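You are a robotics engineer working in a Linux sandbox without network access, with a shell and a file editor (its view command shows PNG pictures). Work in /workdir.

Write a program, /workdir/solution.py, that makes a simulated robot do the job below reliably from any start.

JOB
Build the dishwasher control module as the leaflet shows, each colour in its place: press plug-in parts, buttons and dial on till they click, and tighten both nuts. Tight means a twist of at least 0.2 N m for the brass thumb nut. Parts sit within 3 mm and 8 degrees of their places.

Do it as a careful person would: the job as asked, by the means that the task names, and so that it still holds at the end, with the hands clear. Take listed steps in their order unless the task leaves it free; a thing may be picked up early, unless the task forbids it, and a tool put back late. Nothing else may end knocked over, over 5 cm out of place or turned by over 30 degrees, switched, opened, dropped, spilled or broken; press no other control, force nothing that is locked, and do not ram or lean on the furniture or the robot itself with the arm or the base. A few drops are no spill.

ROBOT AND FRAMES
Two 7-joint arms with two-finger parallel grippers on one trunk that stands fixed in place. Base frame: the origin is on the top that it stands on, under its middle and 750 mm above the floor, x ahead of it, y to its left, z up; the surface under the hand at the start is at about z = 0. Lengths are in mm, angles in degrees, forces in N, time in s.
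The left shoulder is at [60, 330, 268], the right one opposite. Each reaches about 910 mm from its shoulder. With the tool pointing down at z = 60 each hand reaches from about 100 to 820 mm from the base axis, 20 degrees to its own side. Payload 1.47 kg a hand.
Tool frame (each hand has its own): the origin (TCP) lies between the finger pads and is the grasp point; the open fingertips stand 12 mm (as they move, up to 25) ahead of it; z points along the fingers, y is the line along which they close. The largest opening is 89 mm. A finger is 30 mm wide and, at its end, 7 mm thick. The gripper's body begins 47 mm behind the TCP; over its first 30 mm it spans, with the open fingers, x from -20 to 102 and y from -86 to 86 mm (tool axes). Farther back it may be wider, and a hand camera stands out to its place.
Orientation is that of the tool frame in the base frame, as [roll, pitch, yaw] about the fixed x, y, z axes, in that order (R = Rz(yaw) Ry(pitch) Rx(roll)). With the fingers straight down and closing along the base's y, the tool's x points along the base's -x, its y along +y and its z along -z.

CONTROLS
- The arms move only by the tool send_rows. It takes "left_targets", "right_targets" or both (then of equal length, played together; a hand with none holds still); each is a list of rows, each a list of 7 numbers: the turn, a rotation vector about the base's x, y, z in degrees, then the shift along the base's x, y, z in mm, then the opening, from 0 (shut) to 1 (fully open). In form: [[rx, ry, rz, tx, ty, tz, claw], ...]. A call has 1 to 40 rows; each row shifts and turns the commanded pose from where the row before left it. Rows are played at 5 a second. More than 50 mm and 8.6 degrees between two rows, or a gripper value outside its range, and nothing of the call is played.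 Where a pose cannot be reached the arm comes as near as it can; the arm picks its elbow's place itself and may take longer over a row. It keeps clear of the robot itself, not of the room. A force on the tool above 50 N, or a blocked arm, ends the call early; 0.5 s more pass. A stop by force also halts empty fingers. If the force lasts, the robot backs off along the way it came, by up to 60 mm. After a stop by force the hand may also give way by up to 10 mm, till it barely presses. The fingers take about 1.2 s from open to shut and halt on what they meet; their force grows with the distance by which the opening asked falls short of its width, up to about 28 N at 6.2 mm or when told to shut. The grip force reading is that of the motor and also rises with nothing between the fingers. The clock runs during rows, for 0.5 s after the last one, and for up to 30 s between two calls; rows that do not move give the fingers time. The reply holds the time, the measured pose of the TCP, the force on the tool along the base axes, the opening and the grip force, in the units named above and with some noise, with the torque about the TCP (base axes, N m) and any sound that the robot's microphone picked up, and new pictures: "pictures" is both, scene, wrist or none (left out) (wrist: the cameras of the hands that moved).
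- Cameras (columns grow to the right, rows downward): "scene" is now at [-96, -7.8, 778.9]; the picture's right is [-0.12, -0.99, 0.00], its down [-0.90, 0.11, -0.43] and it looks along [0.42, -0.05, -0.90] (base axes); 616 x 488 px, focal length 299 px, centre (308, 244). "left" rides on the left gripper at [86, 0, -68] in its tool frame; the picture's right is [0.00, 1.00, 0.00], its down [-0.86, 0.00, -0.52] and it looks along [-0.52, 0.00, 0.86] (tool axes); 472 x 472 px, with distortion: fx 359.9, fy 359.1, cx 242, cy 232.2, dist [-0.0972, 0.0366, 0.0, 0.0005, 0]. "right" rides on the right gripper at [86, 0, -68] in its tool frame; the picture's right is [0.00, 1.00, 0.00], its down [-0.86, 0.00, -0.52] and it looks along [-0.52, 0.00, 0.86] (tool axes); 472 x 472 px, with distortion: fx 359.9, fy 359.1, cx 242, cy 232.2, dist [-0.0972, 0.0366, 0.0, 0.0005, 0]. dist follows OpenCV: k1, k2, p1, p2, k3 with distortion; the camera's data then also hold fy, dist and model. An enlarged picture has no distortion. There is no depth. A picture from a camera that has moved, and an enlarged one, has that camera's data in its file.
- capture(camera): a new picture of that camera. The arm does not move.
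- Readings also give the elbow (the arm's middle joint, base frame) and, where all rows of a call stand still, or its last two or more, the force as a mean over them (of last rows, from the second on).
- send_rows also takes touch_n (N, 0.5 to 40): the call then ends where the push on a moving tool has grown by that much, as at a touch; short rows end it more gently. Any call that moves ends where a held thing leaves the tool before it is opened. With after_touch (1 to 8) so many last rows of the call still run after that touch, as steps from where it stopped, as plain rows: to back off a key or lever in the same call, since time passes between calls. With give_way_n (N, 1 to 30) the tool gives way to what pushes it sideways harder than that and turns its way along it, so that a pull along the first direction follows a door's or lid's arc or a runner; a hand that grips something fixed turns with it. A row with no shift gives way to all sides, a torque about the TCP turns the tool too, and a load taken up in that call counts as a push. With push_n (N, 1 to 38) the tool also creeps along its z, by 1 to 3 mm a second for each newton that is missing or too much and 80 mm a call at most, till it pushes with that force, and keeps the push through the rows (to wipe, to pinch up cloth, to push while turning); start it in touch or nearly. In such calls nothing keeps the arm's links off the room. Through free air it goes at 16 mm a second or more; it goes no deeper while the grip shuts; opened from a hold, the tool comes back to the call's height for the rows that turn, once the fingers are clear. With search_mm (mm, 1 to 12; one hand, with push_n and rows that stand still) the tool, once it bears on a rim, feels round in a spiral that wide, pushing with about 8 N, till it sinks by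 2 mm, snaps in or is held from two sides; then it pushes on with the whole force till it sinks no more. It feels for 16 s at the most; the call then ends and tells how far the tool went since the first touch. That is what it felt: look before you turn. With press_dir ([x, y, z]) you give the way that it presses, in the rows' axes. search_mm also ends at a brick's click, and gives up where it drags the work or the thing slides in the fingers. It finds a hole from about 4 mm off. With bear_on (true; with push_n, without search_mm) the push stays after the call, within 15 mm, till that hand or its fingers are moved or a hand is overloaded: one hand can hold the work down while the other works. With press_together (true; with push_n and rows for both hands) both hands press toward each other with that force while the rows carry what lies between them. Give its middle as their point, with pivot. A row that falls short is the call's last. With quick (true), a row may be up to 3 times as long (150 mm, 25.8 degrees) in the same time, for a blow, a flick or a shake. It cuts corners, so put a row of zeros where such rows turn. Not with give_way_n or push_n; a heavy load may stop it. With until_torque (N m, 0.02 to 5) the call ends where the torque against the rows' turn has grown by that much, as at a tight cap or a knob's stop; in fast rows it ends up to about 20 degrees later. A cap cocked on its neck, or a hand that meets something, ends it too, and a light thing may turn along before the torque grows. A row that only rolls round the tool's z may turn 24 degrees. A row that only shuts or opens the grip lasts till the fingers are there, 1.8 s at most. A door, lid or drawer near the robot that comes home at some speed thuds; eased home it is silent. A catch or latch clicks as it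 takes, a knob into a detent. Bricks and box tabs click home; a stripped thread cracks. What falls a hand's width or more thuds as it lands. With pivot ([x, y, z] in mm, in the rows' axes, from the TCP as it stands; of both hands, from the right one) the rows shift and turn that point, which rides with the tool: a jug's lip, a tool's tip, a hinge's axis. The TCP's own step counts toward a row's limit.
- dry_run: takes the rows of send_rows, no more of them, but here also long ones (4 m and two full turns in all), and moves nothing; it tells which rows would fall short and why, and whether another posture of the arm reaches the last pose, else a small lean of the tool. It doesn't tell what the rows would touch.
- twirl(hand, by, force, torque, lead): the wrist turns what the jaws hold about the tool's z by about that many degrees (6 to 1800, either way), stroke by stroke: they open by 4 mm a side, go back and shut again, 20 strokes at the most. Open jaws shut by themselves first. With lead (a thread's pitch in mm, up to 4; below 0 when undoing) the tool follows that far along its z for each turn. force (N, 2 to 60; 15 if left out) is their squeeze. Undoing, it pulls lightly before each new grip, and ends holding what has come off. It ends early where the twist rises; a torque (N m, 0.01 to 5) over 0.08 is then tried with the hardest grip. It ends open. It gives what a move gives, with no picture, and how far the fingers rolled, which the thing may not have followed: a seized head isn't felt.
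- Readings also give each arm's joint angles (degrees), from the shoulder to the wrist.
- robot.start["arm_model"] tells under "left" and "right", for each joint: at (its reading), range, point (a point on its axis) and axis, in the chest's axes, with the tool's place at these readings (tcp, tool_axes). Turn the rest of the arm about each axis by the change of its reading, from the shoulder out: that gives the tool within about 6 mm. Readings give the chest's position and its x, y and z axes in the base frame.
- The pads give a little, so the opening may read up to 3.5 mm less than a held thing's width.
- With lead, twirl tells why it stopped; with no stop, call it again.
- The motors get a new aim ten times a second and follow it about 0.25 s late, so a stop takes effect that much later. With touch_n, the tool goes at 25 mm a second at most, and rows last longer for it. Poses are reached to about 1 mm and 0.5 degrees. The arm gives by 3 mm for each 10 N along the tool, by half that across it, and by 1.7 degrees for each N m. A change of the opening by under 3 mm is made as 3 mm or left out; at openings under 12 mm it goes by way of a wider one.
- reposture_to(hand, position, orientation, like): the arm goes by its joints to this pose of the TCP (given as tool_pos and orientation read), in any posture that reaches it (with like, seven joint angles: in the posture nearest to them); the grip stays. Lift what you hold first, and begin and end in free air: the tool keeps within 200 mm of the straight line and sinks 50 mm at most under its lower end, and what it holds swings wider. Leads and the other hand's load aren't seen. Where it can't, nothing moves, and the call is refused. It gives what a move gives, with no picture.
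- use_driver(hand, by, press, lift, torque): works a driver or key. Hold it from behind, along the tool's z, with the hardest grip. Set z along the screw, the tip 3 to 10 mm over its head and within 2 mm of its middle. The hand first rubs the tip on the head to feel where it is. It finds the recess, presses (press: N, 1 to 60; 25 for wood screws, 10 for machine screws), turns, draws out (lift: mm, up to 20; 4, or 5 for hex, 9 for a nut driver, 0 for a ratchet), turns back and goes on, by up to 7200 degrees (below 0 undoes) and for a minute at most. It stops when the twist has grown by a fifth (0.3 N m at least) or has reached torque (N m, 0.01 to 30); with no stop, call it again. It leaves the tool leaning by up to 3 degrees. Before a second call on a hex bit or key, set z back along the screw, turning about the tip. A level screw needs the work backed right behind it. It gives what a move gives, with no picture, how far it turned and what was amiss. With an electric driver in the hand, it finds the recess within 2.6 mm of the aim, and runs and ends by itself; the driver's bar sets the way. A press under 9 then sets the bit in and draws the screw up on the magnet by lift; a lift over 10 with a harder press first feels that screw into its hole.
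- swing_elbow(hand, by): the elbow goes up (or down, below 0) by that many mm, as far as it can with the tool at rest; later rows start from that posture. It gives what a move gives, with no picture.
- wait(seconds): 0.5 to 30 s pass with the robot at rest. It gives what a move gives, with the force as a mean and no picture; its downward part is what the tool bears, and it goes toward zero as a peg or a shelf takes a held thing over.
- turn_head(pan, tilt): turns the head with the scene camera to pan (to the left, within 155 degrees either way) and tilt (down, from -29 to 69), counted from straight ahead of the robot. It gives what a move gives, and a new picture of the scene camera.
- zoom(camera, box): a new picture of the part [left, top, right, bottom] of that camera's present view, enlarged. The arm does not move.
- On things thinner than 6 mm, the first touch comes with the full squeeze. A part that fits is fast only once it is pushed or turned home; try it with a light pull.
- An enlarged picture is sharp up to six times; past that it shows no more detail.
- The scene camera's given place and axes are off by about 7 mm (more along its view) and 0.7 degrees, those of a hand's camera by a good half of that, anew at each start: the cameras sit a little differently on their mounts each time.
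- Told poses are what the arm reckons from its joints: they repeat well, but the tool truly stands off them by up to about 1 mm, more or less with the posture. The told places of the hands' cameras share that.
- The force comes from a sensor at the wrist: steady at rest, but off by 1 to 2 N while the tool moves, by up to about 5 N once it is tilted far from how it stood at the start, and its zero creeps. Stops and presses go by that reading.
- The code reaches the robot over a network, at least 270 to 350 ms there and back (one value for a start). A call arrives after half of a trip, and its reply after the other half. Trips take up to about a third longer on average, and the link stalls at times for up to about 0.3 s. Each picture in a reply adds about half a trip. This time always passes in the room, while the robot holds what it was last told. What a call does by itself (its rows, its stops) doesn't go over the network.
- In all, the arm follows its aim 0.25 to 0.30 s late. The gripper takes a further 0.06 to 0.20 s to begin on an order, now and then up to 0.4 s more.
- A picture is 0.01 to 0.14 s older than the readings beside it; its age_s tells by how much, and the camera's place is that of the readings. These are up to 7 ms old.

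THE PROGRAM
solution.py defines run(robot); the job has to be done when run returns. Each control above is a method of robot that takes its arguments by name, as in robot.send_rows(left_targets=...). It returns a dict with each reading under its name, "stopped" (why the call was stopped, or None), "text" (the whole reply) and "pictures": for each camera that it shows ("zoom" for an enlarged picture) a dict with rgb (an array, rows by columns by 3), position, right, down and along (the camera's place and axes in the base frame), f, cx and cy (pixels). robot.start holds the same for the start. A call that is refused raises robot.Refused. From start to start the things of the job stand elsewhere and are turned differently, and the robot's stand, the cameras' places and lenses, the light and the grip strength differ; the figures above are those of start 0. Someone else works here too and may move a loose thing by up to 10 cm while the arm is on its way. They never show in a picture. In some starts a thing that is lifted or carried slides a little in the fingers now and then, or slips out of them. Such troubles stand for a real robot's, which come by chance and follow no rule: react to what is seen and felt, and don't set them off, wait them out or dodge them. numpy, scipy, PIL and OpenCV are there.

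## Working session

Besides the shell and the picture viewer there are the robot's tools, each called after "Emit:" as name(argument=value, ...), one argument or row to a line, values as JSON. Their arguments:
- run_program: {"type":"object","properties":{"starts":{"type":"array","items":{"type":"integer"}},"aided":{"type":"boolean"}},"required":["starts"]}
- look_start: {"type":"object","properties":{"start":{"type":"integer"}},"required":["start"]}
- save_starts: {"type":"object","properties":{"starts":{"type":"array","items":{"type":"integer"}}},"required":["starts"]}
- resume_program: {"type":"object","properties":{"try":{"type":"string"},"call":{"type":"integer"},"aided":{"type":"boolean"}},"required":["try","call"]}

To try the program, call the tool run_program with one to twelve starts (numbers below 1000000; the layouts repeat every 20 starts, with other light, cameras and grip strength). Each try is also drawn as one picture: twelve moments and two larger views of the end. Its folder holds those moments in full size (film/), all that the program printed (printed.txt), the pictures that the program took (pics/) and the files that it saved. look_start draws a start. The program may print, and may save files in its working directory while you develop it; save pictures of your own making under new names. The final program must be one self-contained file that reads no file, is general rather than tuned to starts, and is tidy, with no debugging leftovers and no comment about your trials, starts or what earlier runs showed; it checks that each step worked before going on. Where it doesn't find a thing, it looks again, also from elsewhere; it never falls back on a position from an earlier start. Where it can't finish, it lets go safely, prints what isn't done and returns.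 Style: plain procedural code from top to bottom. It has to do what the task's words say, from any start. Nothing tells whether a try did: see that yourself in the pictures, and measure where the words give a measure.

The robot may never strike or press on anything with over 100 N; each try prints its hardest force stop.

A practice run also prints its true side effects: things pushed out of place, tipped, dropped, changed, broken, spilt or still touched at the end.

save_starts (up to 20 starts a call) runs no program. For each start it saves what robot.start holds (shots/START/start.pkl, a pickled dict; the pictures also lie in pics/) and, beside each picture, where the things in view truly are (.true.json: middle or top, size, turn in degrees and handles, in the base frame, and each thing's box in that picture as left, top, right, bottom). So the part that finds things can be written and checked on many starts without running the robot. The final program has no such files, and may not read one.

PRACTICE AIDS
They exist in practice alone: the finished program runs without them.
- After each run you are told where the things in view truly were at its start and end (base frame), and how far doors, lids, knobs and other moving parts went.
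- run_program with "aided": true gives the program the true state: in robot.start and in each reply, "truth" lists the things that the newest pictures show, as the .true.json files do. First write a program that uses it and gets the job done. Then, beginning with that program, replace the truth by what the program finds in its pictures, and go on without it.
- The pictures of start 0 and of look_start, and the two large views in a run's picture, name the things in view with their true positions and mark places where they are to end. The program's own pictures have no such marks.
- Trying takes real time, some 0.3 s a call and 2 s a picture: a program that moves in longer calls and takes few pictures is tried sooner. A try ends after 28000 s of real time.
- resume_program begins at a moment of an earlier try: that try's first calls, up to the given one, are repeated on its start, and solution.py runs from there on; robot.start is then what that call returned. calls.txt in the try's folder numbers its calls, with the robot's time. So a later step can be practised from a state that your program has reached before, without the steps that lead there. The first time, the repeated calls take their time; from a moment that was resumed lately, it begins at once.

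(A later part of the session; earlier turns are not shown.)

```bash
cd /workdir; wc -l dev/sol/*.py; ls runs | tail -5
```

```text
  276 dev/sol/a_model.py
  258 dev/sol/b_vision.py
  314 dev/sol/c_search.py
  177 dev/sol/d_reach.py
  179 dev/sol/e_move.py
  198 dev/sol/f_stock.py
  272 dev/sol/g_handle.py
  200 dev/sol/h_fit.py
   78 dev/sol/i_run.py
  110 dev/sol/z_debug.py
 2062 total
018_start5
018_start6
018_start8
018_start9
019_start19
```

```bash
cd /workdir; cat dev/sol/c_search.py; cat dev/t39.py
```

```text
# ---------------------------------------------------------------------------------------------
# Making out the things on the bench
# ---------------------------------------------------------------------------------------------

SURE = .53
CLUTTER_LEVELS = 0, 45, 90
CELL = 2
MAP_CORNER = np.array([-100, -860])
MAP_SIZE = 460, 860
MAP_PLACES = np.indices(MAP_SIZE).transpose(1, 2, 0) * CELL + MAP_CORNER


def cells_of(points):
    """The map's rows and columns under these points."""
    cells = np.round((np.asarray(points)[..., :2] - MAP_CORNER) / CELL).astype(int)
    return cells[..., 0].clip(0, MAP_SIZE[0] - 1), cells[..., 1].clip(0, MAP_SIZE[1] - 1)


def distances_from(place):
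    return np.linalg.norm(MAP_PLACES - place[:2], axis=2)


def round_kernel(radius):
    return cv2.getStructuringElement(cv2.MORPH_ELLIPSE, (2 * round(radius / CELL) + 1,) * 2)


def grown(image, radius):
    return cv2.dilate(image.astype(np.float32), round_kernel(radius))


def depth_inside(region):
    return cv2.distanceTransform(region.astype(np.uint8), cv2.DIST_L2, 3) * CELL


def onto_map(view, image, z):
    """An image of this view as it lies on the level z, and which cells of the map it shows."""
    points = np.insert(MAP_PLACES.reshape(-1, 2), 2, z, axis=1)
    seen = in_sight(view, points).reshape(MAP_SIZE)
    values = sample(image, project(view, points).reshape(*MAP_SIZE, 2))
    return values, cv2.erode(seen.astype(np.uint8), round_kernel(8)) > 0


def peaks_of(values, spacing, least):
    """Cells whose values stand above their surroundings, the highest first."""
    cells = np.argwhere((values == cv2.dilate(values, round_kernel(spacing))) & (values > least))
    return cells[np.argsort(-values[tuple(cells.T)])]


def height_map(things):
    """A map of the tops of these things."""
    angles = np.radians(np.arange(0, 360, 30))
    rims = np.array([(1, 1), (1, -1), (-1, 1), (-1, -1)]), np.c_[np.cos(angles), np.sin(angles)]
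    hulls = [carry(thing["pose"], [(x + a * width / 2, y + b * depth / 2, z)
                                   for a, b in rims[rounded] for z in (low, high)])
             for thing in things for x, y, width, depth, low, high, rounded in spec_of(thing["name"])["solids"]]
    heights = np.zeros(MAP_SIZE, np.float32)
    for corners in sorted(hulls, key=lambda corners: corners[:, 2].max()):
        outline = np.round((corners[:, :2] - MAP_CORNER)[:, ::-1] / CELL * 16).astype(np.int32)
        cv2.fillConvexPoly(heights, cv2.convexHull(outline), corners[:, 2].max(), shift=4)
    return heights


def support_under(place):
    """The height of what a thing at this place rests on."""
    half = np.array(LARGE["tray"]["size"]) / 2
    offsets = [carry(inverse(tray["pose"]), [*place[:2], 0])[:2] for tray in STATE["trays"]]
    return TRAY_TOP if any((np.abs(offset) < half).all() for offset in offsets) else 0


def hsv_of(rgb):
    hue, saturation, brightness = np.moveaxis(cv2.cvtColor(rgb.reshape(1, -1, 3), cv2.COLOR_RGB2HSV), 2, 0)
    return [channel.reshape(rgb.shape[:-1]) for channel in (wrap(hue), saturation, brightness)]


def has_colour(name, rgb):
    ranges = COLOURS[name.split()[0]]
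    return np.all([(low <= value) & (value <= high) for value, (low, high) in zip(hsv_of(rgb), ranges)], 0)


def likeness(name, view):
    """From 0 to 1: how far each pixel has the colour of this large thing's border."""
    hue, saturation, brightness = hsv_of(view["rgb"])
    dark = (2.2 - 2.5 * brightness / np.percentile(brightness, 85)).clip(0, 1)
    if name == "board":
        return (hue > 95) & (hue < 175) & (saturation > .3)
    if name == "tray":
        return np.where((hue > 10) & (hue < 50) & (saturation > .35), 1, dark / 2)
    return dark * (saturation < .35)


def rough_places(name, views):
    """Scores and poses at which a rectangle of a large thing's size and colour stands out."""
    total, count = np.zeros((2, *MAP_SIZE), np.float32)
    for view in views:
        values, seen = onto_map(view, likeness(name, view).astype(np.float32), 25 if name == "fascia" else 10)
        total, count = total + values * seen, count + seen
    share = np.where(count > 0, total / np.maximum(count, 1), .3).astype(np.float32)
    offsets = np.indices((201, 201)).transpose(1, 2, 0) * CELL - 100 * CELL
    half, angles, scores = np.array(spec_of(name)["size"]) / 2, np.arange(0, 180, 3), []
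    for angle in angles:
        beyond = (np.abs(offsets @ turn("z", angle)[:2, :2]) - half).max(2)
        inside, around = (beyond < 0) & (beyond > -14), (beyond > 0) & (beyond < 14)
        scores.append(cv2.filter2D(share, -1, inside / inside.sum() - around / around.sum()))
    scores = np.array(scores)
    cells = [(i, j) for i, j in peaks_of(scores.max(0), 100, .25) if abs(MAP_PLACES[i, j, 1]) < 620]
    return [(scores[:, i, j].max(), shift(*MAP_PLACES[i, j], 0) @ turn("z", angles[scores[:, i, j].argmax()]))
            for i, j in cells[:3]]


def best_view(name, views, pose):
    return max(views, key=lambda view: in_sight(view, carry(pose, shape_of(name)["points"])).sum())


def fit_large(name, view, guess, span, lift=0):
    """Fits a large thing that lies flat, either way round."""
    return best_of([fit_flat(view, shape_of(name), guess @ turn("z", way), span, (-2, -1, 0, 1, 2), 1.5,
                             (9, 9, lift, 0, 0, 5), 6) for way in (0, 180)], guess)


def surety(name, view, quality, pose):
    """A fit's quality, but for the fascia, whose outline is the housing's, no more than that of its face."""
    face = make_shape(LARGE["fascia"]["solids"][1:], 3)
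    return min(quality, fit_quality(match_edges(view, face, pose, .8)) + .1) if name == "fascia" else quality


def leanings(pose, leans):
    """The pose leant by each of these angles in each of eight directions."""
    return [nudged(pose, np.r_[0, 0, 0, lean * np.cos(way), lean * np.sin(way), 0], np.eye(3))
            for lean in leans for way in np.arange(8 if lean else 1) * np.pi / 4]


def at_height(view, pose, z):
    """The pose brought to this height along its line of sight."""
    return shift(*on_level(view, project(view, pose[:3, 3]), z) - pose[:3, 3]) @ pose


def fit_fallen(view, name, place):
    """Fits a large thing that lies near this place, at any turn and maybe propped up on something."""
    shape, level, fits = shape_of(name), np.eye(3)[:2], []
    guesses = [shift(*place[:2], z) @ turn("z", angle) for z in (10, 40) for angle in range(0, 360, 3)]
    rough = []
    for pose in likely_placings(view, shape, guesses, 100, 4, level):
        if len(rough) < 4 and not any(alike(at_height(view, pose, other[2, 3]), other, 12, 5) for other in rough):
            rough.append(pose)
    for pose in rough:
        guesses = [guess for z in range(5, 70, 10) for guess in leanings(at_height(view, pose, z), (0, 7, 14, 21))]
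        fits += [refine(view, shape, start, np.full(6, 20), reaches=(4, 3, 3, 2, 2, 1.2, .8))
                 for start in likely_placings(view, shape, guesses, 10, 2, level)[:5]]
    return best_of(fits, shift(*place))


def find_large(name, views):
    """The pose of a large thing, or None."""
    guesses, fits = [guess for _, guess in rough_places(name, views)], []
    for guess in guesses:
        guess = raised(guess, 0 if name == "unit" else support_under(guess[:3, 3]))
        view = best_view(name, views, guess)
        quality, pose = fit_large(name, view, guess, 12, 2 if STATE["calibrated"] else 8)
        fits.append((surety(name, view, quality, pose), pose))
    for guess in [STATE["fallen"][name], *guesses] if name in STATE["fallen"] else []:
        if best_of(fits, None)[0] < .55:
            view = best_view(name, views, guess)
            quality, pose = fit_fallen(view, name, guess[:3, 3])
            fits.append((surety(name, view, quality, pose), pose))
    quality, pose = best_of(fits, None)
    return pose if quality > .48 else None


def enclosure(view):
    """For each pixel, the weakest of the edges that it meets within a part's width all round."""
    weakest = np.inf
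    for angle in np.radians(np.arange(0, 360, 22.5)):
        cos, sin = float(np.cos(angle)), float(np.sin(angle))
        ray = cv2.line(np.zeros((41, 41), np.uint8), (20 + round(2 * cos), 20 + round(2 * sin)),
                       (20 + round(17 * cos), 20 + round(17 * sin)), 1)
        slope = np.linalg.norm(cos * view["slope_u"] + sin * view["slope_v"], axis=2)
        weakest = np.minimum(weakest, cv2.dilate(slope, ray).clip(0))
    return np.sqrt(weakest)


def blob_scores(views):
    """A map of how clearly every view shows a small closed outline at each place."""
    closed = np.full(MAP_SIZE, np.inf, np.float32)
    for view in views:
        values, seen = onto_map(view, cv2.GaussianBlur(enclosure(view), (0, 0), 2), 14)
        view["remoteness"] = np.where(seen, distances_from(eye_of(view)[:3, 3]), np.inf)
        closed[seen] = np.minimum(closed[seen], values[seen])
    closed[np.isinf(closed)] = 0
    return cv2.GaussianBlur(closed, (0, 0), 1.5)


def clutter_maps(views, known):
    """For each level, where no view sees through to bare bench: other things, and what lies beyond."""
    clear, shown = np.zeros((len(CLUTTER_LEVELS), *MAP_SIZE), bool), np.zeros(MAP_SIZE, bool)
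    for view in views:
        slope = np.sqrt((view["slope_u"] ** 2 + view["slope_v"] ** 2).sum(2))
        values, seen = onto_map(view, slope / (1.5 + view["faint"]), 0)
        edges = cv2.dilate((values > 1).astype(np.uint8), round_kernel(5)) > 0
        _, patches = cv2.connectedComponents((seen & (known | ~edges)).astype(np.uint8), connectivity=4)
        bare, eye = np.isin(patches, patches[known & seen]) & (patches > 0), eye_of(view)[:3, 3]
        clear |= [bare[cells_of(eye[:2] + (MAP_PLACES - eye[:2]) * eye[2] / (eye[2] - z))] for z in CLUTTER_LEVELS]
        shown |= seen
    near_robot = MAP_PLACES[..., 0] < 300
    _, patches, sizes, _ = cv2.connectedComponentsWithStats((~clear[0] & (shown | ~near_robot)).astype(np.uint8))
    large = sizes[:, 2:4].max(1) * CELL > 80
    return large[patches] & (patches > 0) & ~np.logical_or.accumulate(clear)


def rest_poses(name, place):
    """The ways in which a small part can rest at this place."""
    width, depth, height = spec_of(name)["size"]
    ways = [(height, np.eye(4)), (depth, turn("x", 90))]
    if not is_round(name):
        ways.append((width, turn("y", 90)))
    if not spec_of(name)["marked"]:
        ways.append((height, turn("x", 180)))
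    return [shift(*place[:2], support_under(place) + tall / 2) @ way for tall, way in ways]


def fit_resting(view, name, rest, span):
    """Fits a small part that rests in this way, at any turn."""
    spec, on_end = spec_of(name), abs(rest[2, 2]) > .7
    spins = on_end and is_round(name)
    angles = (0,) if spins else np.arange(0, 180 if on_end or spec["marked"] else 360, 160 / max(spec["size"]))
    return fit_flat(view, shape_of(name), rest, span, angles, slack=(9, 9, .5, 1, 1, 0 if spins else 9))


def fit_leaning(view, name, pose):
    """Fits a small part that is propped up on something, near this pose."""
    guesses = [raised(guess, lean / 8) for lean in (12, 24) for guess in leanings(pose, [lean])]
    placings = likely_placings(view, shape_of(name), guesses, 6, 1, np.eye(3)[:2])[:4]
    return best_of([refine(view, shape_of(name), start, (9, 9, 2, 9, 9, 9)) for start in placings], pose)


def upper_colours(view, name, pose):
    """Colours from round the face that a part turns upward."""
    half = np.array(spec_of(name)["size"]) / 2
    up = np.abs(pose[2, :3]).argmax()
    angles = np.radians(np.arange(0, 360, 10))
    ring = np.insert(np.c_[np.cos(angles), np.sin(angles)], up, 0, axis=1)
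    if is_round(name):
        points = ring * half * (.7 if up == 2 else (.58, .58, .7))
    else:
        points = ring / np.abs(ring).max(1, keepdims=True) * (half - 1.1)
    points[:, up] = np.sign(pose[2, up]) * (half[up] - (1 if is_round(name) and up < 2 else .3))
    return sample(view["rgb"], project(view, carry(pose, points)))


def right_way_round(view, name, pose):
    """The pose with its ends changed over if the mark, or its absence, on the nearer end says so."""
    spec = spec_of(name)
    if not spec["marked"]:
        return pose
    end = 1 if carry(inverse(pose), eye_of(view)[:3, 3])[2] > 0 else -1
    grid = (np.indices((21, 21)).reshape(2, -1).T - 10) / 10 * .82
    reach = np.linalg.norm(grid, axis=1) if is_round(name) else np.abs(grid).max(1)
    points = np.c_[grid * spec["size"][:2] / 2, np.full(len(grid), spec["size"][2] / 2 * end)]
    tones = 16 * np.sqrt(sample(cv2.GaussianBlur(view["rgb"], (0, 0), 2), project(view, carry(pose, points))))
    unlike = np.linalg.norm(tones - np.median(tones[(reach > .7) & (reach < .85)], 0), axis=1)
    has_mark = np.percentile(unlike[reach < .65], 93) > 34
    return pose if has_mark == (end == spec["marked"]) else pose @ turn("x", 180)


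def identify(view, place, names, span):
    """The part of one of these names that the view shows within span of the place, or None."""
    around = np.c_[(np.indices((17, 17)).reshape(2, -1).T - 8) * 1.5 + place[:2], np.full(289, 15)]
    colours = sample(view["rgb"], project(view, around))
    names = [name for name in names if has_colour(name, colours).sum() > 12]
    found = []
    for kind in {name.split()[-1] for name in names}:
        for rest in rest_poses(kind, place):
            pose = fit_resting(view, kind, rest, span)[1]
            quality, colours = all_round_quality(view, shape_of(kind), pose), upper_colours(view, kind, pose)
            found += [dict(name=name, pose=pose, quality=quality, merit=evidence(view, shape_of(kind), pose, quality))
                      for name in names if name.endswith(kind) and has_colour(name, colours).mean() > .7]
    found.sort(key=lambda thing: -thing["merit"])
    for thing in found[:2] if found and found[0]["quality"] < SURE else []:
        pose = fit_leaning(view, thing["name"], thing["pose"])[1]
        quality = all_round_quality(view, shape_of(thing["name"]), pose)
        if quality > found[0]["quality"] + .1:
            found[0] = dict(thing, pose=pose, quality=quality)
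    if not found or found[0]["quality"] < .45:
        return None
    return dict(found[0], pose=right_way_round(view, found[0]["name"], found[0]["pose"]))


def colour_patches(views, name, z):
    """A map of how far the views show a part's colour round each place on this level."""
    shares = np.zeros(MAP_SIZE, np.float32)
    for view in views:
        values, seen = onto_map(view, has_colour(name, view["rgb"]).astype(np.float32), z)
        shares = np.maximum(shares, values * seen)
    return cv2.GaussianBlur(shares, (0, 0), 4 / CELL)


def fits_in_any_attitude(view, name, place):
    """Fits of a small part near this place, however it lies and at a height still unknown, the best first."""
    shape, guesses, fits = shape_of(name), [], []
    for rest in rest_poses(name, place):
        for angle in range(0, 1 if is_round(name) and abs(rest[2, 2]) > .7 else 180, 15):
            guesses += leanings(shift(*place) @ turn("z", angle) @ shift(*-rest[:3, 3]) @ rest, (0, 14, 28, 42))
    for start in likely_placings(view, shape, guesses, 10.5, 1.5, np.eye(3)[:2])[:30]:
        pose = refine(view, shape, start, (9, 9, 1, 20, 20, 20), reaches=(2.5, 2, 1.2, .8))[1]
        quality = all_round_quality(view, shape, pose)
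        if quality > .33 and has_colour(name, upper_colours(view, name, pose)).mean() > .55:
            fits.append((quality, pose))
    return sorted(fits, key=lambda fit: -fit[0])[:8]


def fit_from_two_sides(view, other, name, pose):
    """Finds how far along the one view's line of sight the other view shows a part, and fits it to both."""
    guesses = [at_height(view, pose, pose[2, 3] + z) for z in range(-20, 31, 2)]
    return best_of([refine(other, shape_of(name), start, np.full(6, 20), reaches=(2.5, 2, 1.2, .8), other_views=[view])
                    for start in likely_placings(other, shape_of(name), guesses, 1.5, 1.5, np.eye(3)[:2])[:2]], pose)
exec(open('/workdir/dev/off.py').read())
for s in (1,2,3,5,6,8,9,10,12,15,16,19):
    cl,scores,allmin,covered,things=pickle.load(open(f'/tmp/t37_{s}.pkl','rb'))
    R=pickle.load(open(f'/workdir/shots/{s}/start.pkl','rb')); STATE['arms']=R['arm_model']; STATE['chest']=shift(*R['chest position']); STATE['things']=[]
    note_clutter(cl); z=grown(STATE['clutter'][0]>60,52)>0
    left=scores*~z*(covered==0)*(MAP_PLACES[...,0]>440)
    print(s,'zeroed',[(n,p[:2,3].round().tolist()) for n,p,q in things if z[cells_of(p[:3,3])] and p[0,3]<560],'| kept far',[(n,p[:2,3].round().tolist()) for n,p,q in things if not z[cells_of(p[:3,3])] and p[0,3]>515],'| peaks',[(MAP_PLACES[i,j].tolist()) for i,j in peaks_of(left.astype(np.float32),20,2.6)])
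```

```bash
cd /workdir; cat dev/sol/f_stock.py; cat dev/sol/i_run.py
```

```text
# ---------------------------------------------------------------------------------------------
# Taking stock
# ---------------------------------------------------------------------------------------------

STATIONS = {"right": (-600, -380, -160), "left": (60, 270, 500)}
STATION_ROWS = (345, 420, 28), (455, 435, 36)
STATION_SHIFTS = (0, 0), (-45, 60), (40, -60)


def survey():
    """Pictures of the bench from above, from other places each time."""
    dx, dy = STATION_SHIFTS[STATE["surveys"] % len(STATION_SHIFTS)]
    STATE["surveys"] += 1
    views = []
    for hand, stations in STATIONS.items():
        for way, (x, z, tilt) in zip((1, -1), reversed(STATION_ROWS)):
            for y in stations[::way]:
                visit(hand, shift(x + dx, y + dy, z) @ pointing(0, tilt) @ shift(*-CAMERA_PLACE))
                if opening_of(hand) < FULL_OPENING - 5:
                    set_jaws(hand, FULL_OPENING)
                views.append(photograph(hand))
    return views


def unit_close_ups(hand, azimuth):
    """Enlarged pictures of the unit's two ends, with the camera as near to this azimuth as suits the arm."""
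    clear_the_way(hand)
    options = [dict(tool=looking_at(STATE["unit"][:3, 3], azimuth + angle, tilt, 340) @ shift(20, 0, 0),
                    width=FULL_OPENING, gap=0, cost=(abs(angle) + abs(tilt - 15)) / 2)
               for angle, tilt in product(range(-60, 61, 15), (15, 28))]
    plan = cheapest(hand, options, room_maps())
    if plan["cost"] >= BARRED:
        raise Setback("the housing can't be viewed")
    travel(hand, plan["tool"], plan["joints"])
    return [close_up(hand, carry(STATE["unit"], (x, 0, 15)), 200) for x in (-80, 80)]


def calibrate_on_housing(hand):
    """Views the empty housing from three sides, which also tells which way round it stands."""
    outward = heading(STATE["unit"][:3, 3] - shoulder_of(hand))
    views = [view for angle in (-80, 0, 80) for view in unit_close_ups(hand, outward + angle)]
    shape, studs = shape_of("housing"), make_shape(STUD_SOLIDS, 2)
    for span, lift_slack in ((12, 8), (4, 2), (3, 2)):
        fits = [fit_flat(view, shape, STATE["unit"], span, (-1, 0, 1), 1, (9, 9, lift_slack, .5, .5, 5), 8)
                for view in views]
        way = max((0, 180), key=lambda way: sum(fit_quality(match_edges(view, studs, pose @ turn("z", way), 1.5))
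                                                for view, (_, pose) in zip(views, fits)))
        quality = min(quality for quality, _ in fits)
        if quality > .3:
            quality, STATE["unit"] = calibrate(hand, views, shape, [pose @ turn("z", way) for _, pose in fits])
    if quality < .45:
        STATE["mount"][hand] = np.eye(4)
        raise Setback("the housing wasn't seen clearly")


def measure_unit(hand, azimuth):
    """Sets the unit's pose by where its two studs are seen."""
    studs = []
    for view, (x, y) in zip(unit_close_ups(hand, azimuth), STUDS):
        quality, pose = fit_flat(view, shape_of("unit"), STATE["unit"], 6, (-1.5, 0, 1.5))
        if quality < .4:
            STATE["stale"] = True
            raise Setback("the housing isn't where it was")
        studs.append(carry(pose, (x, y, 0)))
    STATE["unit"] = (shift(*np.mean(studs, 0)) @ turn("z", heading(studs[1] - studs[0]))
                     @ shift(*-np.mean(STUDS, 0), 0))


def is_sure(thing):
    return thing.get("quality", 1) >= SURE


def loose_names():
    """The names of the small parts that are still to be fitted."""
    return {step[0] for step in STATE["steps"] if is_small(step[0])}


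def needed_and_known():
    """How many things of each name are still to be fitted, and of how many the places are known for sure."""
    return (Counter(step[0] for step in STATE["steps"]),
            Counter(thing["name"] for thing in STATE["things"] if is_sure(thing)))


def missing_names():
    needed, known = needed_and_known()
    return list(needed - known)


def note(thing):
    """Lists a part that has been made out, unless a clearer one is known in the same place."""
    rivals = [other for other in STATE["things"] if apart(thing["pose"], other["pose"]) < 11]
    if all(other.get("quality", 1) < thing["quality"] for other in rivals):
        for other in rivals:
            forget(other)
        STATE["things"].append(thing)


def forget(thing):
    STATE["things"] = [other for other in STATE["things"] if other is not thing]


def lose_track_of(thing):
    """Forgets a thing, and calls for a new survey unless it was a doubtful find and nothing has fallen."""
    forget(thing)
    STATE["stale"] |= is_sure(thing) or thing["name"] in STATE["fallen"]


def covers_unit(thing):
    return (height_map([thing]) * height_map([dict(name="unit", pose=STATE["unit"])])).any()


def find_on_unit(name):
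    """Looks from two sides for a part that may have fallen onto the unit; sockets can pass for parts there."""
    drop, heights = STATE["fallen"][name][:3, 3], height_map([dict(name="unit", pose=STATE["unit"])])
    hand = min(HANDS, key=lambda hand: abs(np.linalg.norm(STATE["unit"][:3, 3] - shoulder_of(hand)) - 520))
    outward, z = heading(STATE["unit"][:3, 3] - shoulder_of(hand)), np.median(heights[heights > 0]) + 12
    shares = colour_patches(unit_close_ups(hand, outward - 50), name, z) * (heights > 0)
    places = [np.r_[MAP_PLACES[i, j], z] for i, j in peaks_of(shares, 8, .35)]
    sightings = []
    for place in sorted(places, key=lambda place: np.linalg.norm((place - drop)[:2]))[:24]:
        view = close_up(hand, place, 80)
        sightings.append((view, fits_in_any_attitude(view, name, place)))
    unit_close_ups(hand, outward + 50)
    found = []
    for view, fits in sightings:
        other = close_up(hand, fits[0][1][:3, 3], 80) if fits else None
        found += [fit_from_two_sides(view, other, name, pose) for _, pose in fits]
    found = [(quality - .08 * sum(alike(pose, tool, 40, 360) for _, tool in STATE["failures"]), pose)
             for quality, pose in found
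             if quality > .45 and pose[2, 3] - extent(name, pose, UP) / 2 > heights[cells_of(pose[:3, 3])] - 10]
    if found:
        quality, pose = best_of(found, None)
        STATE["things"].append(dict(name=name, pose=pose, quality=quality - .2))


def find_parts(views):
    """Takes a close look at each small outline, the clearest first, until no part is missing."""
    scores = np.maximum(*[blob_scores([view for view in views if view["hand"] == hand]) for hand in HANDS])
    nearest = np.argmin([view["remoteness"] for view in views], 0)
    scores[grown(STATE["clutter"][0] > 60, 52) > 0] = 0
    scores[grown(height_map(STATE["things"] + [dict(name="unit", pose=STATE["unit"])]), 4) > 0] = 0
    scores[grown(height_map([thing for thing in STATE["things"] if is_small(thing["name"])]), 10) > 0] = 0
    for place in (np.zeros(2), *map(shoulder_of, HANDS)):
        scores[distances_from(place) < 72] = 0
    for least, index in product((2.6, 2, 1.6), reversed(range(len(views)))):
        hand = views[index]["hand"]
        while any(map(is_small, missing_names())) and scores[nearest == index].max(initial=0) > least:
            place = MAP_PLACES.reshape(-1, 2)[(scores * (nearest == index)).argmax()]
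            visit(hand, views[index]["tool"])
            thing = identify(close_up(hand, np.r_[place, 14], 80), place, loose_names(), 8)
            scores[distances_from(place) < (5 if thing else 12)] = 0
            if thing:
                note(thing)
                scores[grown(height_map([thing]), 10 if is_sure(thing) else 0) > 0] = 0


def note_clutter(clutter):
    """Keeps, for each level, how deep each place lies in the clutter or its margin; known things don't count."""
    clutter = clutter & (grown(height_map(list(filter(is_sure, STATE["things"]))), 22) == 0)
    for place in (np.zeros(2), *map(shoulder_of, HANDS)):
        clutter &= distances_from(place) > 150
    STATE["clutter"] = np.array([depth_inside(grown(depth_inside(level) > 10, 26) > 0) for level in clutter])


def take_stock():
    """Finds the housing, the trays, whatever else stands about, and the things that are missing."""
    STATE["stale"] = True
    views = survey()
    unit = find_large("unit", views)
    if not STATE["calibrated"]:
        if unit is None:
            raise Setback("the housing wasn't found")
        STATE["unit"] = laid_flat(unit, 0)
        for hand in HANDS:
            calibrate_on_housing(hand)
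        STATE["calibrated"] = True
    elif unit is not None:
        STATE["unit"] = laid_flat(unit, 0) @ turn("z", 180 * (unit[:3, 0] @ STATE["unit"][:3, 0] < 0))
    for score, guess in rough_places("tray", views) if len(STATE["trays"]) < 2 else []:
        if score > .45 and not support_under(guess[:3, 3]):
            pose = fit_large("tray", best_view("tray", views, guess), guess, 3)[1]
            STATE["trays"].append(dict(name="tray", pose=pose))
    needed, known = needed_and_known()
    STATE["things"] = [thing for thing in STATE["things"] if is_small(thing["name"]) and is_sure(thing)
                       and known[thing["name"]] <= needed[thing["name"]] and not covers_unit(thing)]
    for name in missing_names():
        pose = None if is_small(name) else find_large(name, views)
        if pose is not None:
            STATE["things"].append(dict(name=name, pose=pose))
            STATE["homes"].setdefault(name, pose)
    covered = height_map(STATE["things"] + STATE["trays"] + [dict(name="unit", pose=STATE["unit"])])
    clutter = clutter_maps(views, grown(covered, 16) > 0)
    note_clutter(clutter)
    for name in set(filter(is_small, missing_names())) & set(STATE["fallen"]):
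        find_on_unit(name)
    find_parts(views)
    note_clutter(clutter)
    STATE["stale"] = False
# ---------------------------------------------------------------------------------------------
# The job
# ---------------------------------------------------------------------------------------------

ROUNDS_PER_STEP = 16


def begin(robot):
    start = robot.start
    chest = shift(*start["chest position"])
    chest[:3, :3] = np.transpose(start["chest axes"])
    STATE.clear()
    STATE.update(robot=robot, reading=start, arms=start["arm_model"], chest=chest, out=set(HANDS), load=None,
                 claw=dict.fromkeys(HANDS, 1.), mount={hand: np.eye(4) for hand in HANDS}, calibrated=False,
                 unit=None, built=dict(LARGE["housing"]), things=[], trays=[],
                 stale=True, surveys=0, steps=list(STEPS), failures=[], faults=[], clicked=False,
                 homes={}, fallen={}, refusals=[])
    note_clutter(np.array([MAP_PLACES[..., 0] > 400] * len(CLUTTER_LEVELS)))
    STATE["lens"] = {hand: make_view(hand, start["pictures"][hand]) for hand in HANDS}
    for hand, lens in STATE["lens"].items():
        lens["on_tool"] = inverse(lens["tool"]) @ lens["told"]
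        glide(hand, at_level(tool_pose(hand), OPEN_LEVEL))


def work_on(step):
    """One round of work on a step: fits its thing, or gets it nearer to where it can be fitted."""
    name = step[0]
    if STATE["load"]:
        set_down()
    if STATE["stale"] or all(thing["name"] != name for thing in STATE["things"]):
        take_stock()
    things = [thing for thing in STATE["things"] if thing["name"] == name]
    if not things:
        STATE["things"] = []
        raise Setback(f"the {name} wasn't found")
    strays = [thing for thing in STATE["things"] if is_small(thing["name"]) and thing["name"] in STATE["fallen"]
              and covers_unit(thing) and (is_sure(thing) or thing["name"] in missing_names())]
    thing = min(strays or things, key=lambda thing: (not is_sure(thing), lean_of(thing["pose"])))
    if name in STATE["fallen"] and not is_small(name) and alike(thing["pose"], seat_of(step), 3, 1.5):
        forget(thing)
        add_to_unit(step)
        return
    STATE["handicaps"] = seating_handicaps(step) if is_small(name) else dict.fromkeys(HANDS, 0)
    if not is_small(name) and not covers_unit(thing):
        grip = plan_next_grip(thing, step)
        measure_unit(grip["hand"], azimuth_of(grip["sequel"]["tool"]))
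    grip = hover_over(thing, step)
    take(grip)
    if grip["aim"] != "fit":
        set_down()
    elif not is_small(name):
        lay_in(step)
    elif name == "nut":
        screw_on(step)
    else:
        press_in(step)


def attempt(action, *arguments):
    try:
        action(*arguments)
    except (Setback, STATE["robot"].Refused) as trouble:
        print(f"Setback: {trouble}")


def run(robot):
    begin(robot)
    rounds = Counter()
    while STATE["steps"] and rounds[STATE["steps"][0]] < ROUNDS_PER_STEP:
        rounds[STATE["steps"][0]] += 1
        attempt(work_on, STATE["steps"][0])
    for action in (set_down, set_down, lower_and_let_go):
        if STATE["load"]:
            attempt(action)
    for hand in list(STATE["out"]):
        attempt(park, hand)
    undone = STATE["faults"] + [f"the {step[0]} isn't fitted" for step in STATE["steps"]]
    print("Not done: " + "; ".join(undone) if undone else "The module is built.")
```

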